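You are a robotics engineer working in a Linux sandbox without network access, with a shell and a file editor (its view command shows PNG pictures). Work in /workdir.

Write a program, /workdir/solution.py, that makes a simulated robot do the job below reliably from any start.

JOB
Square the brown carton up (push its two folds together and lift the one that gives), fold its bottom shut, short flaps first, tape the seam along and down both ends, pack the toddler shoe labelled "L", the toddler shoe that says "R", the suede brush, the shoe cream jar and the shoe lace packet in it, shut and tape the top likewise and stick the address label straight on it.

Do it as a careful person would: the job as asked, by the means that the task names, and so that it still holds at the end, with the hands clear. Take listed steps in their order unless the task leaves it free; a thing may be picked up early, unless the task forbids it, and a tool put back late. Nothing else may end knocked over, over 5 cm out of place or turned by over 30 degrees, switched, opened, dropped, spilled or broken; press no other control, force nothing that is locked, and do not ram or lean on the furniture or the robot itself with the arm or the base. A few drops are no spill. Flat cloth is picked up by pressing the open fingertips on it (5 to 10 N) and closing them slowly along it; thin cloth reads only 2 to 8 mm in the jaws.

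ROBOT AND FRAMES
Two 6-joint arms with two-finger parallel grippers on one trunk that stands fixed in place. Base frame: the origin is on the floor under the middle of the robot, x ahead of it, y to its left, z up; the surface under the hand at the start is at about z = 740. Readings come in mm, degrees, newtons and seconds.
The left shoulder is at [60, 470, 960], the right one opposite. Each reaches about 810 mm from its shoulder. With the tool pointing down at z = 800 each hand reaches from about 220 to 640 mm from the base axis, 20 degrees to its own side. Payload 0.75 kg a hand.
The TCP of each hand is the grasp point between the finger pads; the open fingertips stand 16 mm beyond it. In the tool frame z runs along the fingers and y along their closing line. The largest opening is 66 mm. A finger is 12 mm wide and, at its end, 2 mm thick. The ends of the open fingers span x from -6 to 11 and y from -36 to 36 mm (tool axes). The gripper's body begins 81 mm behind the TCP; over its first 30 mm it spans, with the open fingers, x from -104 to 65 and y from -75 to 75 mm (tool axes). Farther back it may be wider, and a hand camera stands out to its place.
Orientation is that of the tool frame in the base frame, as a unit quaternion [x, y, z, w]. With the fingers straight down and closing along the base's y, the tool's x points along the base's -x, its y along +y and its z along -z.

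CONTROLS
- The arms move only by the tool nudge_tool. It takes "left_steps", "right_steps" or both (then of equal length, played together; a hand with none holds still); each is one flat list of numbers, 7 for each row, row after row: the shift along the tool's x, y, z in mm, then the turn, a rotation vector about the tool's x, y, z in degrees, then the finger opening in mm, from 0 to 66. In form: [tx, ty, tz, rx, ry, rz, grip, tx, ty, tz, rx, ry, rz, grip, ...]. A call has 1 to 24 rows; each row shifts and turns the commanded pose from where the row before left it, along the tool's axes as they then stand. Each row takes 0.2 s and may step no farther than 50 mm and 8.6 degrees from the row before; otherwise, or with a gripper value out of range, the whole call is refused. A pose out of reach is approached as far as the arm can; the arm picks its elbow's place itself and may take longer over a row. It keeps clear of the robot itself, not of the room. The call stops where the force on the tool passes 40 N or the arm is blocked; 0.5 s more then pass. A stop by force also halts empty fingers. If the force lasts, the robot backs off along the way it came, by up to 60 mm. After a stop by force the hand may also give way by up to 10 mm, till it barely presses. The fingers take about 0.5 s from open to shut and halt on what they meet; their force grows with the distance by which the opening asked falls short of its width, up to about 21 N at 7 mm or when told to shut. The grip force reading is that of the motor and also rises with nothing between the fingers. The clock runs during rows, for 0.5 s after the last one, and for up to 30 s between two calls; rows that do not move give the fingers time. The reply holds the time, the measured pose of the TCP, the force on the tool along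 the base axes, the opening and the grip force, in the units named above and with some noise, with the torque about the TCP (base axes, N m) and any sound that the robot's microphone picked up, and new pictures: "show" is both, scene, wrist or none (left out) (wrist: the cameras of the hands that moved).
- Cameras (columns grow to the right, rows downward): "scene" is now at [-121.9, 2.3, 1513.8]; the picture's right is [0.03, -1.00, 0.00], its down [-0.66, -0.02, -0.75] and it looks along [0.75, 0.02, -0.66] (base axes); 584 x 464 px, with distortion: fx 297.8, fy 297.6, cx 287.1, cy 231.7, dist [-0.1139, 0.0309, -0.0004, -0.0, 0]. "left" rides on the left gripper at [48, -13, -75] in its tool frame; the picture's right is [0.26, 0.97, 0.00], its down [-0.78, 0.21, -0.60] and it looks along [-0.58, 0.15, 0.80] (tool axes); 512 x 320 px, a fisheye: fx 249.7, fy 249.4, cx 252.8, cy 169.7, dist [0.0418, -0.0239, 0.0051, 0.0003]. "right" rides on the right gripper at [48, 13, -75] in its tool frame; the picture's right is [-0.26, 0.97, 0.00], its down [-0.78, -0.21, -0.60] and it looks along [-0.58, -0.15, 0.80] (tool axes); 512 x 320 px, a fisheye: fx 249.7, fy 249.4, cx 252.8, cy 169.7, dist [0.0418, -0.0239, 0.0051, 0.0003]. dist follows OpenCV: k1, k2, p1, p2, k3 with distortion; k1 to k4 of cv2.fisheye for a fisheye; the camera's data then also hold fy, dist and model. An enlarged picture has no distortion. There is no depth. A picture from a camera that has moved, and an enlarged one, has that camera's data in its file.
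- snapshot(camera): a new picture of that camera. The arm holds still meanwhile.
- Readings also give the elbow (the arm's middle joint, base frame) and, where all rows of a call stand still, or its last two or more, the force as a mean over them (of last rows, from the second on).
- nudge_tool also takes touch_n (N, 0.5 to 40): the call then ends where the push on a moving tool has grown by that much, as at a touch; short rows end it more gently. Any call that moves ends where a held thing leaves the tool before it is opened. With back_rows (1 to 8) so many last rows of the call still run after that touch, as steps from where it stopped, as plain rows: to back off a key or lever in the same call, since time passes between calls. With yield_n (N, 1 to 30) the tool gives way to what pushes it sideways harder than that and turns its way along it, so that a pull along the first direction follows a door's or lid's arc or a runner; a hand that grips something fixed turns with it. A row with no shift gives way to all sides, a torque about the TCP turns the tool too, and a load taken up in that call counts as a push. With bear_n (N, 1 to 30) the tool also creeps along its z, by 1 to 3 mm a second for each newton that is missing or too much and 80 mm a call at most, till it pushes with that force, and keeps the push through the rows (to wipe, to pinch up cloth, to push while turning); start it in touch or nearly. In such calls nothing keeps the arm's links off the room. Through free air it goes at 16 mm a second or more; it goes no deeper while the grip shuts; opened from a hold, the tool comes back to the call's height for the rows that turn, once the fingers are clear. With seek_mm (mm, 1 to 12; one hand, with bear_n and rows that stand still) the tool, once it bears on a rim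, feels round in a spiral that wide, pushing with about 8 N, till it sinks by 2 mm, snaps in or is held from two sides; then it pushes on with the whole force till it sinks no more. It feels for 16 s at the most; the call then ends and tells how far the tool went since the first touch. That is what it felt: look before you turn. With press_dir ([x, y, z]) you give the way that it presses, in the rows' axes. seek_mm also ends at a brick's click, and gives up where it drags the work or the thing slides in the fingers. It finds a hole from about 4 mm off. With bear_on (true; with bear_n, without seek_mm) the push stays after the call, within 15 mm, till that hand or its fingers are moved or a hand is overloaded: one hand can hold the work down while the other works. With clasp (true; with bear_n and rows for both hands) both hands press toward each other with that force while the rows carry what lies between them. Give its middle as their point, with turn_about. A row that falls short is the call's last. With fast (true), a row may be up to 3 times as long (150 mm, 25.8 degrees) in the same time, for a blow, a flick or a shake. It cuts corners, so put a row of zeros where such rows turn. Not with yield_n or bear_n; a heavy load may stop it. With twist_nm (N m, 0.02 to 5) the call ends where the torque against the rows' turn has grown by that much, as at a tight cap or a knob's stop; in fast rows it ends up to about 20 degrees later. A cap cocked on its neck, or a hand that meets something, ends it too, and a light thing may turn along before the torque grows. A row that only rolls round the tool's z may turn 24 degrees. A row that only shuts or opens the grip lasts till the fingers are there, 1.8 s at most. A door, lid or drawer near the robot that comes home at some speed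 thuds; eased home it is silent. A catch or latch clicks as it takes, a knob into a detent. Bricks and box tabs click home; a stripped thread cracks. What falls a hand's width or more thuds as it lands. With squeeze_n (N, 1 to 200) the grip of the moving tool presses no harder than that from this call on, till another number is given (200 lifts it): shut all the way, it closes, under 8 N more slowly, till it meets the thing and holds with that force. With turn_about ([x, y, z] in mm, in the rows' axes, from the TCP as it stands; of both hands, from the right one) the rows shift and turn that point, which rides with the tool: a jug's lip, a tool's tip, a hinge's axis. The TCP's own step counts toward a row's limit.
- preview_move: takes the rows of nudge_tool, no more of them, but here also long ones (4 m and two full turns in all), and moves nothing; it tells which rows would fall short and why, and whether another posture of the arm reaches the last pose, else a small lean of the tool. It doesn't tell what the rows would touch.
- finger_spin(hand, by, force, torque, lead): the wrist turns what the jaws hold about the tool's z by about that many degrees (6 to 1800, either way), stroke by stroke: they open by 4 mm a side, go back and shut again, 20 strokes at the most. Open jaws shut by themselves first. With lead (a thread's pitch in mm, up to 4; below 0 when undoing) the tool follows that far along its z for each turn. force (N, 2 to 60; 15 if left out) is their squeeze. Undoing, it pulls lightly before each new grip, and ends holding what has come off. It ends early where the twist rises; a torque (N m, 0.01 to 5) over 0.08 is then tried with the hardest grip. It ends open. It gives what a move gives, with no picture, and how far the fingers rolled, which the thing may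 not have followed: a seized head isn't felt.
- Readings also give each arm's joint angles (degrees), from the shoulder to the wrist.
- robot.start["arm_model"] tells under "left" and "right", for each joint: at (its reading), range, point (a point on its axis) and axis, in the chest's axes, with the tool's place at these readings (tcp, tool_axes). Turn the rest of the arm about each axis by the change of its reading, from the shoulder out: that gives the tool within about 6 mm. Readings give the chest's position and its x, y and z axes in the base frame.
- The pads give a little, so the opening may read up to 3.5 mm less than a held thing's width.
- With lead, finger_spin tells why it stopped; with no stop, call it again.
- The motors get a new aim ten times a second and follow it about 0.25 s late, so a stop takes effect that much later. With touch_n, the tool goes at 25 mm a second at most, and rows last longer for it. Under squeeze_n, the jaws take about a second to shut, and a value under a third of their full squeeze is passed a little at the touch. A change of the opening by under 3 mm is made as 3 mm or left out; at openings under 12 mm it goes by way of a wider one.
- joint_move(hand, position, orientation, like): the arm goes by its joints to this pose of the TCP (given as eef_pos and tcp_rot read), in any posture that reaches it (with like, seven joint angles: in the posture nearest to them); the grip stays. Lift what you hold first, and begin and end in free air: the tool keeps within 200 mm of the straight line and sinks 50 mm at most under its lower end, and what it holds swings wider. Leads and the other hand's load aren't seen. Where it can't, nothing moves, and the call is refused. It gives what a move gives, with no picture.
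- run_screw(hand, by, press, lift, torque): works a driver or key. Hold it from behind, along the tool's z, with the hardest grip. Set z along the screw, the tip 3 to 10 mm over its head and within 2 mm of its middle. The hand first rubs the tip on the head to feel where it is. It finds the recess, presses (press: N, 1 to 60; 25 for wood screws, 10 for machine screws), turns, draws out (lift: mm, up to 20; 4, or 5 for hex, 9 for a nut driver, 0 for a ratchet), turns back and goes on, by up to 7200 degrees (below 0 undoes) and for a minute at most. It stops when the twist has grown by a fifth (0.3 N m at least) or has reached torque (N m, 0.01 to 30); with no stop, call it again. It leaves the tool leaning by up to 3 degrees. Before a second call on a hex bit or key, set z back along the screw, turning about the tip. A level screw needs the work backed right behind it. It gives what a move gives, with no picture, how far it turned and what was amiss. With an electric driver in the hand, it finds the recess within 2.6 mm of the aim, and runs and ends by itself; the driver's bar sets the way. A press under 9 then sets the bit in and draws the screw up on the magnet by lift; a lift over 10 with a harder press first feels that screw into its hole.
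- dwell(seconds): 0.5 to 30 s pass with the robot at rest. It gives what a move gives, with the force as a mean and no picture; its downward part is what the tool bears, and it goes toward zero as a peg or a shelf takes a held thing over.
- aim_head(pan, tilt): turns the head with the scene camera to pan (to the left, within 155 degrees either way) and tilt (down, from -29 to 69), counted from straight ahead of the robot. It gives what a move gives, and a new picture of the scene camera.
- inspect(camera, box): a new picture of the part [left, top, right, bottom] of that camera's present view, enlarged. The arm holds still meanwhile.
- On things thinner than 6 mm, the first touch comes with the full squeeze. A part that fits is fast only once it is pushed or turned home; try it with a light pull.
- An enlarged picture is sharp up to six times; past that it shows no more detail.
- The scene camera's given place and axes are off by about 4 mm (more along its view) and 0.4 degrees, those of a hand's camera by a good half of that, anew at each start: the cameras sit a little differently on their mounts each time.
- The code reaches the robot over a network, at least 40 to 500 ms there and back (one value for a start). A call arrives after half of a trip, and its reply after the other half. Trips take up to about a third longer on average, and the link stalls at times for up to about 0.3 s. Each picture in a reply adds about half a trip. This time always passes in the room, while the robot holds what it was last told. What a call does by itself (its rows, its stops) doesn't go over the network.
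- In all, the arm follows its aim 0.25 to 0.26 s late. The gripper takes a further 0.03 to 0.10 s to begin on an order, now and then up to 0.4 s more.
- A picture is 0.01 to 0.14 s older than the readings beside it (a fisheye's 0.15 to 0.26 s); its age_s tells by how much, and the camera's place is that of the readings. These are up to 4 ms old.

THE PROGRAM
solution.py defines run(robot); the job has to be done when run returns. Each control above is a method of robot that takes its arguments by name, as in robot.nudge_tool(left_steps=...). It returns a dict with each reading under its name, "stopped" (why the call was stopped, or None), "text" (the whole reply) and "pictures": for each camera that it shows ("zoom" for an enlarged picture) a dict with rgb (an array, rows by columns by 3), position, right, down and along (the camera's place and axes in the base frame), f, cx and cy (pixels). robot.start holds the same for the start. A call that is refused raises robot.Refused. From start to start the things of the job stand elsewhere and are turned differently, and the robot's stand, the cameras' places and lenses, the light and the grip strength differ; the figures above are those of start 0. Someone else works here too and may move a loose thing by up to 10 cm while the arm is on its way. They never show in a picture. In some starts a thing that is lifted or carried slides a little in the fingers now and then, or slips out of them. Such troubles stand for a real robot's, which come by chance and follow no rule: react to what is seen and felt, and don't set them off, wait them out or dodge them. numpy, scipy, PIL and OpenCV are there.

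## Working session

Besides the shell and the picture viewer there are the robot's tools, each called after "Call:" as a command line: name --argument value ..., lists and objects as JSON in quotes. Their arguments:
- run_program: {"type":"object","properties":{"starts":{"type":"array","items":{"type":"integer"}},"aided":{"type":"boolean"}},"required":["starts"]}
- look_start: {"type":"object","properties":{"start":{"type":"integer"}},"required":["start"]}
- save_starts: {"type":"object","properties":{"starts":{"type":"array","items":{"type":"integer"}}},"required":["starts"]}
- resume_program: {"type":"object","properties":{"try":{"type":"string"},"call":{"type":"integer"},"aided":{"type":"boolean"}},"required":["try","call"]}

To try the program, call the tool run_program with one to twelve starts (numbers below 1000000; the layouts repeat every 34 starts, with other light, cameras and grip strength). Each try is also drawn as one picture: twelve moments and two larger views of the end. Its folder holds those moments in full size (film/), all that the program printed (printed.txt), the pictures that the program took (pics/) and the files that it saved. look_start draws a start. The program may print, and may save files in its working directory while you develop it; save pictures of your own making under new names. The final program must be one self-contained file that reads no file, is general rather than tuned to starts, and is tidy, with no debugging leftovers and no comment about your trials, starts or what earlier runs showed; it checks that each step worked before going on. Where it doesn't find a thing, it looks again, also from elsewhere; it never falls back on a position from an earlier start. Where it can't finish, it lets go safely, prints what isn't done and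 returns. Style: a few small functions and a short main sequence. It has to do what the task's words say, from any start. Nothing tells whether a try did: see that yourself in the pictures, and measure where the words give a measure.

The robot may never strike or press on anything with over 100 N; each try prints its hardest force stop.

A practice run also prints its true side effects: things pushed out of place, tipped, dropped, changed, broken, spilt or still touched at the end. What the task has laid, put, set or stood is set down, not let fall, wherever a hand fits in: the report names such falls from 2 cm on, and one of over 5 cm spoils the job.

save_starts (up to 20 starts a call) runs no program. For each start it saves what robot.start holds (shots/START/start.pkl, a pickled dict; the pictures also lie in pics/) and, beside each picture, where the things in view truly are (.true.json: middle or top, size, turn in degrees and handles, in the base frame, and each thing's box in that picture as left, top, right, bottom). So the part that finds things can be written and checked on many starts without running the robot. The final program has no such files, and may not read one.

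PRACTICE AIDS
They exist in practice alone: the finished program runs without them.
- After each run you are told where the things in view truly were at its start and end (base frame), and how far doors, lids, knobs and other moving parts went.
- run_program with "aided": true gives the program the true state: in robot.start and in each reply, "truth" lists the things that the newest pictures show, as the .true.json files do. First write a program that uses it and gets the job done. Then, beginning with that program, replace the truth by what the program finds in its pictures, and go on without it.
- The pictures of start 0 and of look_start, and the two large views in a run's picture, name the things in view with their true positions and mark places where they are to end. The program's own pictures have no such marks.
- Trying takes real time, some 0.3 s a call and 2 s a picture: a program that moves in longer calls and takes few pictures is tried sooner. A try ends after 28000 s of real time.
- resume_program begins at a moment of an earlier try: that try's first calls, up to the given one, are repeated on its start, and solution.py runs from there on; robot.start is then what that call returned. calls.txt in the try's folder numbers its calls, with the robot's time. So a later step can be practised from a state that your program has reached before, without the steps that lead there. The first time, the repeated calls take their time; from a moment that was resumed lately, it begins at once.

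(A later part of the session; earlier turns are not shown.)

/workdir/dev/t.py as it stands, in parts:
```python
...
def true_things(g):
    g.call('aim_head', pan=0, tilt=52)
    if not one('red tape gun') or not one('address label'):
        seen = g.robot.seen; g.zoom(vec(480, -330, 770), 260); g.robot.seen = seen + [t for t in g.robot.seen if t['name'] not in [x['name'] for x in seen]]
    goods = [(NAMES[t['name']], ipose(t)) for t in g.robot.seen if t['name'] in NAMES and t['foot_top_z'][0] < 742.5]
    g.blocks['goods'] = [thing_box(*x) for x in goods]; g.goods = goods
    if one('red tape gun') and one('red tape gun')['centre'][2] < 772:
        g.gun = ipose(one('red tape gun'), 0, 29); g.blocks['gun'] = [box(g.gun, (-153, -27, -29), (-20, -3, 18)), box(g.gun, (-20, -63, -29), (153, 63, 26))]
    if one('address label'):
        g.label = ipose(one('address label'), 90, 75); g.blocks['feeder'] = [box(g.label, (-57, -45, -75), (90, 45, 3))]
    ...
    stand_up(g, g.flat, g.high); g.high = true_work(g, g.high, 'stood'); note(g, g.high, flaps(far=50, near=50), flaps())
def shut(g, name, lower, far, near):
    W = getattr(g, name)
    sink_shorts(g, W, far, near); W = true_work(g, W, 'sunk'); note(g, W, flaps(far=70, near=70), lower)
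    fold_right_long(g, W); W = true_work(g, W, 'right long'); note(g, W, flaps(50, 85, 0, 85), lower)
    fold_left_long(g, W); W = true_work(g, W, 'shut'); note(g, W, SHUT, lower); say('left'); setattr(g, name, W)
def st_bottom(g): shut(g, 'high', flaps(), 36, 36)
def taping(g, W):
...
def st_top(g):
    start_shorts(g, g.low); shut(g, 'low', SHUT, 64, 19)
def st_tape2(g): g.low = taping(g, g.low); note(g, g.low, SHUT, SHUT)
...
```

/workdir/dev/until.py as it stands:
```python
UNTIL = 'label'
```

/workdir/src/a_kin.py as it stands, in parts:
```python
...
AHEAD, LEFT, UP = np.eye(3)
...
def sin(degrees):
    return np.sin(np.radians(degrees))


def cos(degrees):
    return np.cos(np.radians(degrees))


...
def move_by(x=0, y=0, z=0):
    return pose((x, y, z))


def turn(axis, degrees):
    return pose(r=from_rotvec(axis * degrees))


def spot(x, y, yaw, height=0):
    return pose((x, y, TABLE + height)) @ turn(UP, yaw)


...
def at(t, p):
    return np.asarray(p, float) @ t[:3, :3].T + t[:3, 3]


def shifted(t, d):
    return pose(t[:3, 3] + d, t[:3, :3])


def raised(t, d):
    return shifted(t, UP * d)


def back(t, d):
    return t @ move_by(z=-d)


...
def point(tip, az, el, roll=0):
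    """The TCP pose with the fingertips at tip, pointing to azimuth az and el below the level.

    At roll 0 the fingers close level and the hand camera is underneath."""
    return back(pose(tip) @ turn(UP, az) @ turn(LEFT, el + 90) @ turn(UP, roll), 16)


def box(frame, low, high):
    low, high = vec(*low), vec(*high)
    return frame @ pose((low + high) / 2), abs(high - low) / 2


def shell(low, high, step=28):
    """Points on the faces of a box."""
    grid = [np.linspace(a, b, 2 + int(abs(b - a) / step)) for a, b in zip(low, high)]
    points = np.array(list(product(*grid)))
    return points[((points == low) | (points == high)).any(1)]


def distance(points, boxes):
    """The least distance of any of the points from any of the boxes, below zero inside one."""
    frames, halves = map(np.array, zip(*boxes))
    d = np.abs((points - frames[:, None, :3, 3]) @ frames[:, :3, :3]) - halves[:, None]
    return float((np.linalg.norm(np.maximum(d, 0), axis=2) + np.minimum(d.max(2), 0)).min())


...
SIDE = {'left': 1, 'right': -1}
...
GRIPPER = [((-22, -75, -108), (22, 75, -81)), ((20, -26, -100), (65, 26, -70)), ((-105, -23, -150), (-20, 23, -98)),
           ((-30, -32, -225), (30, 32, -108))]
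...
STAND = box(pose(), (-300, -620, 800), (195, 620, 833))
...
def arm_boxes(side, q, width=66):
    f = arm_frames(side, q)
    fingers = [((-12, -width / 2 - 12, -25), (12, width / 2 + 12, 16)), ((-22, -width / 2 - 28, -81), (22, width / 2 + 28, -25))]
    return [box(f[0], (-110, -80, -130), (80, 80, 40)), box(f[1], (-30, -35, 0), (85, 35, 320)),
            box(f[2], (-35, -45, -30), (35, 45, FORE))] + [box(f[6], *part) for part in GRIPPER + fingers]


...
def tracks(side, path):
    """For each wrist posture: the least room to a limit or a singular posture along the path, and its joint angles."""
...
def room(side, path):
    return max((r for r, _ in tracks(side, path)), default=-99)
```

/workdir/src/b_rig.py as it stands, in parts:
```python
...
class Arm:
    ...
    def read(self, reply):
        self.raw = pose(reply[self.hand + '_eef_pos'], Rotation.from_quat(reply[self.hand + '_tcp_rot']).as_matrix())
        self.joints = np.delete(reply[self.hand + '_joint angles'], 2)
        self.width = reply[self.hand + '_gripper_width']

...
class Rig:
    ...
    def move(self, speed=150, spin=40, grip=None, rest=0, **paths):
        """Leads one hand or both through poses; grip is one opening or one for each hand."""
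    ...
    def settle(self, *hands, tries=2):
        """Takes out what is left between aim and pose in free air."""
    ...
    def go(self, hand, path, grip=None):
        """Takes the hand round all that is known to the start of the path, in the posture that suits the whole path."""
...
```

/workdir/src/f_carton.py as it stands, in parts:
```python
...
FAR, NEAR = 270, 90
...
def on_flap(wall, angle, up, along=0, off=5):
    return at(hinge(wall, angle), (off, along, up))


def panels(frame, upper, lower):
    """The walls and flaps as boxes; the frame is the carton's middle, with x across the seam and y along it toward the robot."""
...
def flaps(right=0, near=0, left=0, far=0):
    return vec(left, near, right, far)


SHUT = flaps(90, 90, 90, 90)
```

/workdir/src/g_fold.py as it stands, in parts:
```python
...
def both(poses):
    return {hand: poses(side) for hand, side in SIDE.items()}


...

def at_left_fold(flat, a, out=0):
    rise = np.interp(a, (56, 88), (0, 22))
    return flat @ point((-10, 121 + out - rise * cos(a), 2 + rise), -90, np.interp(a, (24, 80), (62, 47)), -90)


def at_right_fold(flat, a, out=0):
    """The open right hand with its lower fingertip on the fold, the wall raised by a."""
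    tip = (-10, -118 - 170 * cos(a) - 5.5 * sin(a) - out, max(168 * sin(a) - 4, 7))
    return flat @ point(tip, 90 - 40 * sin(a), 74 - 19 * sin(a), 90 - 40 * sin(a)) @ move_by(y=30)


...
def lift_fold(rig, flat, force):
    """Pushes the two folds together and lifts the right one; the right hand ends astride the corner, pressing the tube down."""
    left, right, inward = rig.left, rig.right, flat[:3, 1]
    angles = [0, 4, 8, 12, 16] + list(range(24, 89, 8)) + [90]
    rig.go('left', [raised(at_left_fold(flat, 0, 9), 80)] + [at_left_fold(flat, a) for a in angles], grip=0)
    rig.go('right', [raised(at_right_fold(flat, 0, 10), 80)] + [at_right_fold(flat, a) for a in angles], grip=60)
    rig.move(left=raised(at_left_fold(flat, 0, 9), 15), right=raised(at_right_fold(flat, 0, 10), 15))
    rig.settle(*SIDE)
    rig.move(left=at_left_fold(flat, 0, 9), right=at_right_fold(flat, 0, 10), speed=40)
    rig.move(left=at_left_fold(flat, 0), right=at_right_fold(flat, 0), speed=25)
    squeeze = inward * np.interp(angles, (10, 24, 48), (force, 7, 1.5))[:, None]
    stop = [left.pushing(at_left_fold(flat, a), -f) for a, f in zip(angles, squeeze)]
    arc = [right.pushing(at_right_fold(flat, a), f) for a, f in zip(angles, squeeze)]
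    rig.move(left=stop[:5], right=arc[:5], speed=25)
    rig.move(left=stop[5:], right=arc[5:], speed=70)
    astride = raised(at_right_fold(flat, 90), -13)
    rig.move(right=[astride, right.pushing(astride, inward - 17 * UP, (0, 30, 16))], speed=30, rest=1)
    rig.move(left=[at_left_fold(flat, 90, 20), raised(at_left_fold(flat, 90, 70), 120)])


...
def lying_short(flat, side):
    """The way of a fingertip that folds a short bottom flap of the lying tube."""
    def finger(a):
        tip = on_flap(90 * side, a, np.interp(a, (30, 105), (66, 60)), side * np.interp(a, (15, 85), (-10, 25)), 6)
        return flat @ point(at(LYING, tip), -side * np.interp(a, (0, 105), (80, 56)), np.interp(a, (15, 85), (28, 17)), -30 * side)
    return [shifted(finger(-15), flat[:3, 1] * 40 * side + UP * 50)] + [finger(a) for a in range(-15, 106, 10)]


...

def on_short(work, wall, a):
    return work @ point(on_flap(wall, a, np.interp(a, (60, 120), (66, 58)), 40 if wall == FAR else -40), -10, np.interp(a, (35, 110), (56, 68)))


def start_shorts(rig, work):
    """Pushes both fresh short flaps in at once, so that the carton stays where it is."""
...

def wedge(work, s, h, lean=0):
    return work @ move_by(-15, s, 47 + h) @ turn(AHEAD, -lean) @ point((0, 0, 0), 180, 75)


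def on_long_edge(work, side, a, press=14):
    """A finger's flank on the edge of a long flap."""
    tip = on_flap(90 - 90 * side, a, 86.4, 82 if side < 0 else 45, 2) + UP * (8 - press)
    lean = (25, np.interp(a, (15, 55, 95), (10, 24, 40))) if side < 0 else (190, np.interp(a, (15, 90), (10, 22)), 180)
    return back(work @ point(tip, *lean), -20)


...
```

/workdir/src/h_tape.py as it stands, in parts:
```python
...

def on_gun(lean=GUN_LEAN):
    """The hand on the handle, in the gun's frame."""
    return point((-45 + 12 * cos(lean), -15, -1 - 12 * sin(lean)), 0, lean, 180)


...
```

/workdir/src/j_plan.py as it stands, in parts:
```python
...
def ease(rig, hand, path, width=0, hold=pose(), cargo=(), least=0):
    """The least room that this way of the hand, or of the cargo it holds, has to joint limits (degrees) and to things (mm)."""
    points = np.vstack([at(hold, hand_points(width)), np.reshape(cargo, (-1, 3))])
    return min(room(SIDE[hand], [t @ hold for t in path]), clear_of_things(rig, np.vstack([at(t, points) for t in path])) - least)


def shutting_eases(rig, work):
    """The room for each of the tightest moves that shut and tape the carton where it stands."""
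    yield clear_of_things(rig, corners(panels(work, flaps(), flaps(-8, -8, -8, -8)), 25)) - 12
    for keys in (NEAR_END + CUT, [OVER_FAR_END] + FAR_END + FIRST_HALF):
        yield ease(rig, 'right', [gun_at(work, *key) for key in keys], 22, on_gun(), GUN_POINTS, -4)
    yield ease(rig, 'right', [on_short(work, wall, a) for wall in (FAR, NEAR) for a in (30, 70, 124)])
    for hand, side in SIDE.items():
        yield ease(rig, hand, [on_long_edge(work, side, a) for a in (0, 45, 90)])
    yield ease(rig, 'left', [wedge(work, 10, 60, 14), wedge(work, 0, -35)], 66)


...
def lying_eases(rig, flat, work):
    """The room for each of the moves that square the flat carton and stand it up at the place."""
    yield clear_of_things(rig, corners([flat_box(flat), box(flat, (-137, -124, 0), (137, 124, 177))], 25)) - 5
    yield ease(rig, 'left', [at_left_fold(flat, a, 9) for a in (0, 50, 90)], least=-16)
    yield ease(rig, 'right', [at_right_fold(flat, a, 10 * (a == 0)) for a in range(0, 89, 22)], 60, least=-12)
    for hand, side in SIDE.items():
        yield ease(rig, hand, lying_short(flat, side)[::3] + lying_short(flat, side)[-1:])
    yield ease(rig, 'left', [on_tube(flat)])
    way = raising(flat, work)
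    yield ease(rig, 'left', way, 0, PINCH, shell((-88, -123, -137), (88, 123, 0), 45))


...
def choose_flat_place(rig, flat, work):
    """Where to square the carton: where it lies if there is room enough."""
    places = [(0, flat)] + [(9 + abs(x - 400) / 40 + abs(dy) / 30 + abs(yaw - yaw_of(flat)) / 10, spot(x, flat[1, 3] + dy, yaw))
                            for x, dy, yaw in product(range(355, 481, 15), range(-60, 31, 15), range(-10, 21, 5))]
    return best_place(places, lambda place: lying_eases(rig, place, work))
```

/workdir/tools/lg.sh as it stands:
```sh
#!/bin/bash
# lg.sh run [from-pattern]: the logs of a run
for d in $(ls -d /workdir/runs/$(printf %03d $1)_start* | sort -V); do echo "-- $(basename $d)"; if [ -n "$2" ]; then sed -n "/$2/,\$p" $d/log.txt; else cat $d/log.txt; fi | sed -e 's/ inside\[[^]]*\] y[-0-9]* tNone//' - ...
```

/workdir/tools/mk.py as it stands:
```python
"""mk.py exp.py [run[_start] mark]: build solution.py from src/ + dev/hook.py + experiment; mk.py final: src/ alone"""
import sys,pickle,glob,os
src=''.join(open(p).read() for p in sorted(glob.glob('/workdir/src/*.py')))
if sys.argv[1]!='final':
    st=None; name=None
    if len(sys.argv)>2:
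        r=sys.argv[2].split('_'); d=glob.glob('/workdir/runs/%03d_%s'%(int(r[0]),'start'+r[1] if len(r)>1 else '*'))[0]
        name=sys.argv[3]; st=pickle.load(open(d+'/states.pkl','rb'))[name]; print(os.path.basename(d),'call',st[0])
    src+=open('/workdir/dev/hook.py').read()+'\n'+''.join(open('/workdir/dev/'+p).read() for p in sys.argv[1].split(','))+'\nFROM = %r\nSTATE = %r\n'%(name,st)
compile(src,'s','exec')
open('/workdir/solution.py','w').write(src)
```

```bash
cd /workdir && tools/lg.sh 70 "placard"; python3 tools/tv.py 70 12 108 123
```

```text
-- 070_start6
placard (655 -115 0) high (375 -10 58) flat goal (385 23 0)
== survey call 34 t 53.8
     T flat Lw=2 [389, 22, 742] y-92 t0
slid (389 22 -2) (385 23 0)
== slide call 43 t 70.7
   #54 STOP ['dev_main', 'st_square', 'lift_fold', 'move'] stopped in row 3 (right hand): the force on the tool passed its limit at 40 N
FAIL Trouble('stopped in row 3 (right hand): the force on the tool passed its limit at 40 N) [('dev_main', 1508), ('st_square', 1442), ('lift_fold', 861), ('move', 376), ('call', 351)]
== end call 54 t 90.8
-- 070_start12
placard (710 0 0) high (375 5 62) flat goal (430 100 -10)
== survey call 32 t 53.5
     T flat Lw=2 [436, 98, 742] y-97 t0
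slid (436 98 -7) (430 100 -10)
== slide call 41 t 69.7
     T held Lw=91 Rw=91 [435, 99, 742] y-96 t0
  #53  r [406  -1 942] off [ 8.3 11.3 52.1] dq [ 0.1 -3.8 -1.6 -1.1 -1.2 -1. ] w 55.9 q [ 55  25  85 -12  34  69]
== square call 54 t 93.7
     T left short Lb=51 Lw=90 Rw=90 [439, 98, 742] y-98 t0
     T held2 Lb=51 Lw=89 Rw=89 [439, 98, 742] y-98 t0
  #67  l [435 123 936] off [ 2.4 -7.5 23.1] dq [ 0.5 -2.  -0.5  0.5 -0.9  0.2] w 0.0 q [ 39  18  95  15  43 -38]
     T both shorts Lb=51 Lw=87 Rb=50 Rw=87 [438, 102, 742] y-97 t0
== shorts call 76 t 139.2
     T stood Fb=-2 Kb=-2 Lb=51 Lw=86 Rb=50 Rw=86 [332, -75, 876] y-28 t90
== stand call 94 t 170.5
     T sunk Fb=-2 Ft=2 Kb=-2 Lb=52 Lw=86 Rb=51 Rw=86 [286, -45, 876] y-23 t90
   #123 STOP ['st_bottom', 'shut', 'fold_right_long', 'move'] stopped in row 8 (right hand): the force on the tool passed its limit at 40 N
FAIL Trouble('stopped in row 8 (right hand): the force on the tool passed its limit at 40 N) [('dev_main', 1508), ('st_bottom', 1456), ('shut', 1454), ('fold_right_long', 978), ('move', 376), ('call', 351)]
== end call 123 t 233.3
-- 070_start17
placard (805 50 0) high (375 5 62) flat goal (484 168 7)
== survey call 36 t 55.0
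== slide call 36 t 55.0
     T held Lw=89 Rw=89 [487, 168, 742] y-81 t0
  #46  r [480  62 942] off [ 8.9  7.1 58.5] dq [-0.2 -3.6 -2.  -0.2 -0.6 -1. ] w 57.0 q [50 48 45  4 52 40]
== square call 47 t 77.8
     T left short Lb=51 Lw=88 Rw=88 [491, 169, 742] y-82 t0
     T held2 Lb=50 Lw=87 Rw=87 [491, 169, 742] y-82 t0
  #61  l [480 192 935] off [ 4.6 -7.2 22.6] dq [ 0.3 -1.8 -0.8  0.6 -0.8 -0.2] w 0.0 q [ 31  17  96  11  43 -31]
     T held2 Lb=50 Lw=90 Rw=90 [491, 169, 742] y-82 t0
  #63  l [479 202 935] off [ 4.2 -6.5 23. ] dq [ 0.4 -1.9 -0.8  0.3 -0.5 -0. ] w 0.0 q [ 30  16  97  11  43 -32]
     T both shorts Lb=50 Lw=86 Rb=50 Rw=86 [495, 169, 742] y-81 t0
== shorts call 72 t 127.3
     T stood Fb=-4 Kb=-4 Lb=50 Lw=84 Rb=51 Rw=84 [320, -52, 876] y-38 t87
== stand call 90 t 156.1
     T sunk Fb=-3 Kb=-3 Lb=50 Lw=85 Rb=53 Rw=85 [270, -6, 874] y-36 t89
   #120 STOP ['st_bottom', 'shut', 'fold_right_long', 'move'] stopped in row 9 (right hand): the force on the tool passed its limit at 40 N
FAIL Trouble('stopped in row 9 (right hand): the force on the tool passed its limit at 40 N) [('dev_main', 1508), ('st_bottom', 1456), ('shut', 1454), ('fold_right_long', 978), ('move', 376), ('call', 351)]
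== end call 120 t 216.5
-- 070_start27
placard (640 5 0) high (375 20 62) flat goal (400 145 5)
== survey call 33 t 65.7
     T flat Lw=2 [395, 148, 742] y-84 t0
slid (395 148 6) (400 145 5)
== slide call 41 t 83.4
     T held Lw=2 [394, 135, 742] y-83 t0
  #53  r [378  31 886] off [-1.9 -1.6 -2.4] dq [ 0.1  0.1  0.2 -0.1  0.2  0. ] w 59.7 q [60 35 78 -8 36 56]
FAIL Trouble('a place is out of reach of the right arm') [('dev_main', 1508), ('st_square', 1442), ('true_up', 1440), ('move', 367), ('lead', 271), ('solve', 266)]
== end call 54 t 110.2
108 nudge shut/sink_shorts |l [397 241 1085] off [-1 2 1] F [3 -2 0] q3 98 q5 62 |r [308 35 1031] off [0 1 -1] F [6 10 1] q3 70 q5 59   
109 nudge shut/sink_shorts |r [257 -55 1057] off [1 3 -3] F [4 6 2] q3 95 q5 55   
110 inspe _work/zoom_carton/zoom Fb=-2 Ft=2 Kb=-2 Lb=52 Lw=86 Rb=51 [286, -45, 876] y-23 t90  
111 joint ld_right_long/go/swing |r [364 -161 1072] off [0 1 -3] F [1 2 3] q3 117 q5 -68   
112 joint ld_right_long/go/swing |l [225 62 1087] off [1 -1 1] F [-2 5 -1] q3 96 q5 55   
113 nudge shut/fold_right_long |l [315 24 954] off [2 2 2] F [-5 7 1] q3 74 q5 68   
114 nudge fold_right_long/settle   
115 nudge fold_right_long/settle   
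116 nudge shut/fold_right_long |l [315 24 905] off [0 -7 30] F [-1 1 31] q3 78 q5 61   
117 nudge shut/fold_right_long |r [361 -73 1036] off [0 0 -2] F [-5 -4 2] q3 112 q5 -58   
118 nudge fold_right_long/settle   
119 nudge fold_right_long/settle   
120 nudge shut/fold_right_long |r [385 -16 982] off [9 -6 37] F [-11 -21 20] q3 98 q5 -48   
121 nudge t/fold_right_long/jaws   
122 nudge shut/fold_right_long |l [303 247 1087] off [0 3 3] F [5 -5 2] q3 117 q5 54   
123 nudge shut/fold_right_long |l [303 247 1087] off [0 4 3] F [-1 1 -2] q3 117 q5 54 |r [395 6 913] off [ 7 -1 102] F [4 3 4] q3 88 q5 -42   stopped in row 8 (right hand): the force on the tool passed its limit at 40 N (the reading
```

```bash
cd /workdir && python3 tools/tv.py 70 27 46 51; cat > /tmp/a.py <<'E'
exec(open('/workdir/tools/col2.py').read().split("if __name__")[0])
BODY=np.vstack([shell(*p,12) for p in GRIPPER]); res=[]
Ws=[spot(375,5,62,137),spot(375,50,62,137),spot(375,-30,62,137),spot(375,5,62,52),spot(375,-30,62,52)]
A=(-15,20,50,80,100,122); W=Ws[0]
PAN=[panels(W,flaps(far=a,near=a),flaps()) for a in A]
RB=[arm_boxes(-1,max(tracks(-1,[on_short(W,FAR,a)]),key=lambda x:x[0]-abs(x[1][0,3])/20)[1][0],0)[2:] for a in A]
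for t0,az,el0,el,roll in product((-40,-20,0,20,40),(-90,-120,-150,180,-60),(45,56),(58,68,76),range(-135,181,45)):
    way=lambda W:[W@point(on_flap(NEAR,a,np.interp(a,(60,120),(66,58)),-t0),az,np.interp(a,(35,110),(el0,el)),roll) for a in A]
    w=way(W)
    c=99
    for t,P in zip(w[::-1],PAN[::-1]):
        c=min(c,distance(at(t,BODY),P))
        if c<9: break
    if c<9: continue
    l=min(distance(at(t,BODY),B) for t,B in zip(w,RB))
    if l<5: continue
    r=[room(1,way(W)) for W in Ws]; st=min(distance(at(t,BODY),[STAND]) for t in way(Ws[3]))
    res.append((min(c,l,min(r)+5,st),c,l,st,(t0,az,el0,el,roll),np.round(r).astype(int).tolist()))
for r in sorted(res,key=lambda r:-r[0])[:16]: print(np.round(r[:4]),*r[4:])
E
time python3 /tmp/a.py
```

```text
46 nudge lift_fold/settle |l [370 283 771] off [1 0 -2] F [0 1 3] q3 128 q5 30 |r [413 -125 785] off [-1 3 2] F [-4 2 14] q3 92 q5 41   
47 nudge lift_fold |l [370 283 756] off [-1 0 -2] F [-2 2 3] q3 128 q5 29 |r [413 -125 770] off [-1 6 14] F [-9 -2 24] q3 92 q5 40   
48 nudge lift_fold |l [371 274 756] off [-1 9 -2] F [-17 21 24] q3 128 q5 29 |r [412 -115 770] off [0 -1 1] F [-10 -9 11] q3 90 q5 40   
49 nudge lift_fold |l [370 263 760] off [-1 -2 -1] F [1 0 -1] q3 126 q5 30 |r [404 -96 814] off [0 -1 -3] F [7 7 -4] q3 95 q5 35   
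50 nudge lift_fold |l [371 277 776] off [2 0 0] F [6 -3 -7] q3 130 q5 41 |r [385 44 931] off [-1 0 -3] F [-6 -10 0] q3 75 q5 36   
51 nudge lift_fold |r [380 32 888] off [-1 -1 -2] F [2 1 3] q3 78 q5 35   
[21. 21. 21. 32.] (40, -60, 45, 58, -90) [32, 33, 30, 38, 35]
[19. 20. 19. 32.] (40, -60, 56, 58, -90) [30, 31, 29, 35, 33]
[16. 16. 30. 26.] (0, -90, 45, 58, -135) [27, 28, 26, 24, 28]
[16. 16. 24. 26.] (0, -90, 56, 58, -135) [24, 24, 23, 24, 28]
[16. 16. 34. 28.] (0, -90, 45, 58, 135) [35, 31, 38, 24, 28]
[16. 16. 31. 28.] (0, -90, 56, 58, 135) [35, 31, 38, 24, 28]
[16. 16. 18. 51.] (0, -90, 45, 68, 135) [39, 35, 41, 28, 31]
[16. 16. 16. 46.] (0, -90, 45, 68, -135) [12, 12, 12, 17, 16]
[16. 20. 23. 31.] (-40, -120, 56, 58, 90) [24, 21, 28, 11, 15]
[16. 16. 16. 51.] (0, -90, 56, 68, 135) [44, 40, 44, 32, 36]
[14. 16. 14. 46.] (0, -90, 56, 68, -135) [12, 12, 12, 17, 16]
[10. 21. 25. 31.] (-40, -120, 45, 58, 90) [19, 17, 21, 5, 8]
[10. 10. 35. 26.] (0, -90, 45, 58, 0) [35, 31, 38, 24, 28]
[10. 10. 27. 21.] (0, -90, 45, 58, 180) [35, 31, 38, 24, 28]
[10. 10. 32. 26.] (0, -90, 56, 58, 0) [35, 31, 38, 24, 28]
[10. 10. 18. 43.] (0, -90, 56, 68, 0) [44, 40, 44, 32, 36]
real	0m2.941s
user	0m2.816s
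sys	0m0.056s
```

```bash
cd /workdir && cat tools/w.py | head -30; python3 - <<'E'
p='src/g_fold.py'; s=open(p).read()
s=s.replace("astride = raised(at_right_fold(flat, 90), -13)","astride = raised(at_right_fold(flat, 90), -8)").replace("inward - 17 * UP, (0, 30, 16)","-12 * UP, (0, 30, 16)")
a=s.index("def on_short"); b=s.index("def wedge")
s=s[:a]+'''def on_short(work, side, a):
    """The right fingertip on the far short flap, the left one on the near flap."""
    tip = on_flap(NEAR if side > 0 else FAR, a, np.interp(a, (60, 120), (66, 58)), -40 * side)
    lean = (-60, np.interp(a, (35, 110), (45, 58)), -90) if side > 0 else (-10, np.interp(a, (35, 110), (56, 68)))
    return work @ point(tip, *lean)


def sink_shorts(rig, work, start):
    """Folds both short flaps at once, so that the carton stays put, and well past level, so that they spring back less."""
    angles = np.linspace(start - 18, 124, 14)
    for hand, side in SIDE.items():
        rig.go(hand, [raised(back(on_short(work, side, angles[0]), 30), 20)] + [on_short(work, side, a) for a in angles], grip=0)
    rig.move(**both(lambda s: on_short(work, s, angles[0])))
    rig.settle(*SIDE)
    rig.move(speed=50, rest=15, **both(lambda s: [on_short(work, s, a) for a in angles]))
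    rig.move(speed=90, **both(lambda s: [back(on_short(work, s, 100), 25), back(on_short(work, s, 60), 60)]))
    rig.move(**both(lambda s: shifted(rig.arms['left' if s > 0 else 'right'].aim, 110 * s * work[:3, 0] + 20 * UP)))


'''+s[b:]
open(p,'w').write(s)
p='src/j_plan.py'; s=open(p).read()
s=s.replace("    yield ease(rig, 'right', [on_short(work, wall, a) for wall in (FAR, NEAR) for a in (30, 70, 124)])\n","")
s=s.replace("""        yield ease(rig, hand, [on_long_edge(work, side, a) for a in (0, 45, 90)])
""","""        yield ease(rig, hand, [on_short(work, side, a) for a in (30, 70, 124)])
        yield ease(rig, hand, [on_long_edge(work, side, a) for a in (0, 45, 90)])
""")
s=s.replace("least=-16","least=-4").replace("least=-12","least=-4")
open(p,'w').write(s)
p='src/h_tape.py'; s=open(p).read()
s=s.replace('''def on_gun(''','''def gun_boxes(gun):
    roll = [box(gun @ move_by(36, 7.5) @ turn(UP, a), (-52, -24, -29), (52, 24, 26)) for a in (0, 45, 90, 135)]
    return roll + [box(gun, (-153, -27, -29), (-20, -5, 18)), box(gun, (30, -63, -29), (153, -10, 29))]


def on_gun(''',1)
open(p,'w').write(s)
p='dev/t.py'; s=open(p).read()
s=s.replace("[box(g.gun, (-153, -27, -29), (-20, -3, 18)), box(g.gun, (-20, -63, -29), (153, 63, 26))]","gun_boxes(g.gun)")
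s=s.replace("def shut(g, name, lower, far, near):","def shut(g, name, lower, start):").replace("sink_shorts(g, W, far, near)","sink_shorts(g, W, start)").replace("flaps(), 36, 36)","flaps(), 50)").replace("    start_shorts(g, g.low); shut(g, 'low', SHUT, 64, 19)","    shut(g, 'low', SHUT, 0)")
open(p,'w').write(s)
E
grep -n "gun" tools/w.py | cut -c1-220
```

```text
exec(open('/workdir/tools/u.py').read())
NAMES={'shoe':'toddler shoe','shoe2':'toddler shoe2','brush':'suede brush','jar':'shoe cream jar','packet':'shoe lace packet'}
def layout(s):
    T=things(s)
    for d in glob.glob(f'/workdir/runs/*_start{s}/truth.pkl'):
        for t in pickle.load(open(d,'rb'))+[t for e in trace(os.path.dirname(d))[:60] for t in e['r'].get('truth',[])]: T.setdefault(t['name'],t)
    P=lambda n,a=0: spot(*T[n]['centre'][:2],T[n]['yaw']+a)
    if 'brown carton' in T: F=P('brown carton',90)
    elif 'brown carton left wall' in T: F=spot(T['brown carton left wall']['centre'][0],T['brown carton left wall']['centre'][1]-35,0)
    else: F=spot(*T['brown carton back wall']['centre'][:2],0)@move_by(y=170)
    G=P('red tape gun') if 'red tape gun' in T else spot(F[0,3]+14,F[1,3]-398,5)
    A=P('address label',90) if 'address label' in T else F@move_by(70,-550)
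    return F,G,A,{k:P(n) for k,n in NAMES.items() if n in T}
def fake_rig(s):
    F,G,A,I=layout(s); rig=object.__new__(Rig)
    rig.blocks={k:[thing_box(k.strip('2'),p)] for k,p in I.items()}
    rig.blocks['gun']=[box(G,(-153,-27,0),(-20,-3,47)),box(G,(-20,-63,0),(153,63,55))]
    rig.blocks['feeder']=[box(A,(-57,-45,0),(90,45,78))]
    rig.blocks['placard']=[box(spot(min(790,max(620,F[0,3]+300)),F[1,3]-85,0),(10,-215,0),(140,215,300))]
    return rig,F,G,A,I
if __name__=='__main__':
  for s in map(int,sys.argv[1:] or range(34)):
    rig,F,G,A,I=fake_rig(s); t0=time.time()
    W=choose_work_place(rig); t1=time.time(); F2=choose_flat_place(rig,F,W); f=lambda t:'(%d %d %d)'%(t[0,3],t[1,3],round(yaw_of(t)))
    print(s,f(F),'->',f(F2) if F2 is not F else '=',*[int(e) for e in lying_eases(rig,F2,W)],'| W',f(W),*[int(e) for e in standing_eases(rig,W)],'| %.0f %.0f s'%(t1-t0,time.time()-t1))
11:    G=P('red tape gun') if 'red tape gun' in T else spot(F[0,3]+14,F[1,3]-398,5)
17:    rig.blocks['gun']=[box(G,(-153,-27,0),(-20,-3,47)),box(G,(-20,-63,0),(153,63,55))]
```

View /workdir/runs/070_start27/film.png

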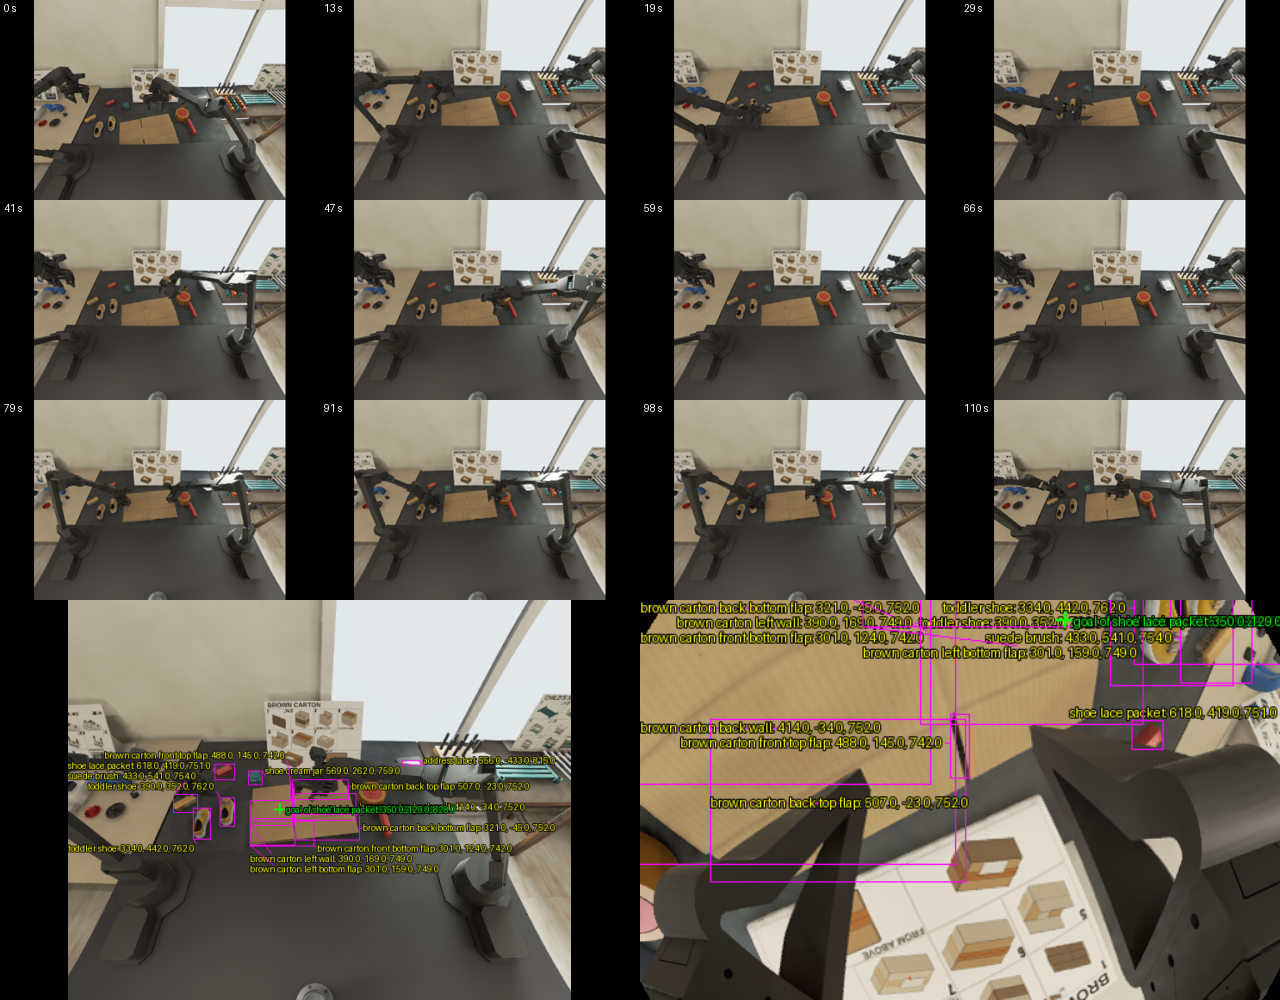

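```bash
cd /workdir && sed -i "s/rig.blocks\['gun'\]=.*/rig.blocks['gun']=gun_boxes(raised(G,29))/" tools/w.py && python3 - <<'E'
p='src/g_fold.py'; s=open(p).read()
s=s.replace("121 + out - rise * cos(a), 2 + rise)","121 + out - rise * cos(a), 3.5 + rise)").replace("max(168 * sin(a) - 4, 7))","max(168 * sin(a) - 4, 6))")
s=s.replace('''    rig.move(left=raised(at_left_fold(flat, 0, 9), 15), right=raised(at_right_fold(flat, 0, 10), 15))
    rig.settle(*SIDE)
    rig.move(left=at_left_fold(flat, 0, 9), right=at_right_fold(flat, 0, 10), speed=40)
    rig.move(left=at_left_fold(flat, 0), right=at_right_fold(flat, 0), speed=25)
''','''    for height in (15, 0):
        rig.move(left=raised(at_left_fold(flat, 0, 7), height), right=raised(at_right_fold(flat, 0, 9), height), speed=40 + 6 * height)
        rig.settle(*SIDE)
''').replace("raised(at_left_fold(flat, 0, 9), 80)","raised(at_left_fold(flat, 0, 7), 80)").replace("raised(at_right_fold(flat, 0, 10), 80)","raised(at_right_fold(flat, 0, 9), 80)")
s=s.replace("angles = [0, 4, 8, 12, 16] +","angles = [0, 0, 0, 4, 8, 12, 16] +").replace("stop[:5]","stop[:7]").replace("arc[:5]","arc[:7]").replace("stop[5:]","stop[7:]").replace("arc[5:]","arc[7:]")
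open(p,'w').write(s)
p='src/j_plan.py'; s=open(p).read()
s=s.replace("at_left_fold(flat, a, 9)","at_left_fold(flat, a, 7)").replace("10 * (a == 0)","9 * (a == 0)").replace("range(-60, 31, 15)","range(-60, 41, 10)").replace("range(355, 481, 15)","range(370, 491, 15)")
open(p,'w').write(s)
E
time python3 tools/w2.py | cut -c1-170
```

```text
0 (464 94 0) -> = 1:shoe2 0 3:shoe2 1 | W (375 5 62)  | U (375 5 62) 0:q5 8
1 (491 50 0) -> (400 40 0) 1:shoe2 0 6:stand 7 | W (375 5 62)  | U (375 5 62) 0:q5 8/shoe2 -2
2 (345 90 14) -> (385 80 0) 0:brush 4 1:shoe2 -3 2:gun -1 3:stand 0 4:stand 0 6:brush 5 | W (375 5 62)  | U (375 5 62) 0:q5 8
3 (425 62 5) -> = 0:brush 11 1:shoe2 -3 3:shoe2 3 | W (375 5 62)  | U (375 5 62) 0:q5 8/brush 13
4 (379 73 6) -> (415 63 10) 0:jar 5 1:shoe2 0 2:gun -1 3:shoe2 1 6:jar 1 | W (375 5 62)  | U (375 5 62) 0:q5 8
5 (441 200 0) -> (430 190 0)  | W (375 20 66)  | U (375 20 62) 
6 (395 34 -15) -> (385 14 0) 0:brush 10 1:shoe 0 3:stand 0 4:stand 0 6:stand 7 | W (375 -10 58) 0: | U (375 -10 62) 0:q5 7/shoe2 5
7 (441 200 0) -> = 0:brush 5 3:shoe2 -6 6:brush 6 | W (375 20 66)  | U (375 20 62) 
8 (491 150 0) -> (400 130 0) 1:shoe2 2 6:stand 7 | W (375 5 62)  | U (375 5 62) 0:q5 8
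9 (491 150 0) -> (400 130 0) 1:shoe2 2 6:stand 7 | W (375 5 62)  | U (375 5 62) 0:q5 8
10 (441 0 0) -> = 0:brush 10 1:shoe2 -3 3:shoe2 -6 | W (375 -10 62)  | U (375 -25 62) 4:sing 8
11 (491 150 0) -> =  | W (375 5 62)  | U (375 5 62) 0:q5 8
12 (441 100 0) -> (430 90 -5)  | W (375 5 62)  | U (375 5 62) 0:q5 8
13 (441 150 0) -> = 1:shoe2 -3 3:shoe2 -6 | W (375 5 62)  | U (375 5 62) 0:q5 8
14 (441 100 0) -> (430 80 0)  | W (375 5 62)  | U (375 5 62) 0:q5 8/shoe2 -2
15 (421 76 15) -> (460 76 20)  | W (375 5 62)  | U (375 5 62) 0:q5 8
16 (389 16 -2) -> = 0:brush 13 1:shoe2 -10 3:shoe2 0 4:stand -1 6:stand 7 | W (375 5 62)  | U (385 -10 62) 
17 (487 167 7) -> =  | W (375 5 62)  | U (375 5 62) 0:q5 8
18 (450 6 0) -> = 3:shoe2 -3 | W (375 5 62)  | U (375 -40 62) 0:q5 9/jar 3 4:sing 7 9:straight 8
19 (430 -10 -10) -> = 0:gun 3 3:shoe2 -8 6:straight 10/shoe2 3 | W (375 -10 62)  | U (375 -25 62) 4:sing 8
20 (476 123 4) -> (400 103 0) 1:shoe2 0 3:shoe2 7 6:stand 7 | W (375 5 62)  | U (375 5 62) 0:q5 8
21 (334 26 -3) -> (400 36 0) 1:shoe2 0 6:stand 7 | W (375 5 62)  | U (375 -25 62) 0:q5 9/shoe2 -2 4:sing 8
22 (406 71 1) -> = 1:shoe2 0 3:shoe2 -3 6:stand 7 | W (375 5 62)  | U (375 5 62) 0:q5 8/brush 13
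23 (441 100 0) -> = 1:shoe2 -3 3:shoe2 -6 | W (375 5 62)  | U (375 5 62) 0:q5 8
24 (414 71 0) -> = 1:shoe2 -2 3:shoe2 -4 6:stand 7 | W (375 5 62)  | U (375 5 62) 0:q5 8/shoe2 12
25 (422 32 11) -> = 1:shoe2 0 3:shoe2 2 | W (375 5 62)  | U (375 -10 62) 
26 (372 187 16) -> (430 177 10) 1:shoe2 1 | W (375 20 66)  | U (375 20 62) 
27 (290 147 11) -> (415 157 15) 0:placard 7 1:shoe2 -1 2:gun 2 3:q3 10/stand -1 | W (375 5 58)  | U (375 5 62) 0:q5 6 4:sing 10/placard 2
28 (471 221 -8) -> (490 191 -5) 0:gun 13 2:straight 5/gun 2 3:shoe2 3 | W (375 20 62)  | U (375 20 62) 0:q5 7
29 (425 200 5) -> = 0:shoe2 0 1:shoe 1 2:gun -7 6:shoe2 0 | W (365 50 66) 0: 2:straight 6 5:straight 3 | U (375 50 66) 3:q2 13/stand 4
30 (441 100 0) -> = 3:shoe2 -7 | W (375 5 62)  | U (375 5 62) 0:q5 8
31 (349 162 15) -> (430 112 -5) 0:shoe2 8 1:shoe -1 6:shoe2 8 | W (375 5 62)  | U (375 5 62) 0:q5 8/shoe2 0
32 (412 116 24) -> (445 106 20) 1:shoe2 0 3:shoe2 1 | W (375 5 62)  | U (375 5 62) 0:q5 8
33 (441 100 0) -> = 1:shoe2 -3 3:shoe2 -6 | W (375 5 62)  | U (375 5 62) 0:q5 8
real	2m49.670s
user	2m41.794s
sys	0m1.849s
```

```bash
cd /workdir && python3 - <<'E'
p='src/g_fold.py'; s=open(p).read()
a=s.index("def at_left_fold"); b=s.index("def at_right_fold")
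s=s[:a]+'''def at_left_fold(flat, a, out=0):
    """The left fingertips against the fold, and then up the wall and leaning back as it is raised by a."""
    share = np.interp(a, (44, 84), (0, 1))
    return flat @ point((-10, 121 + out - 30 * share * cos(a) + 2 * share, 3.5 + 30 * share), -90, 69 - 21 * share, -90)


'''+s[b:]
open(p,'w').write(s)
p='src/j_plan.py'; s=open(p).read()
s=s.replace("for a in (0, 50, 90)], least=-4)","for a in (0, 64, 90)], least=-6)").replace("60, least=-4)","60, least=-2)")
s=s.replace("lying_short(flat, side)[-1:])","lying_short(flat, side)[-1:], least=-5)")
open(p,'w').write(s)
E
python3 tools/w2.py 12 27 6 17 29 2| cut -d'|' -f1; python3 tools/mk.py t.py,until.py
```

```text
12 (441 100 0) -> (430 90 -5)  
27 (290 147 11) -> (385 137 0) 0:gun 9 3:shoe2 -1 4:stand 0 6:stand 7 
6 (395 34 -15) -> (385 14 0) 0:brush 10 3:stand 0 4:stand 0 6:stand 7 
17 (487 167 7) -> =  
29 (425 200 5) -> (400 210 0) 0:gun 13 6:stand 7 
2 (345 90 14) -> (400 80 10) 0:brush 5 3:stand -6 6:stand 7 
```

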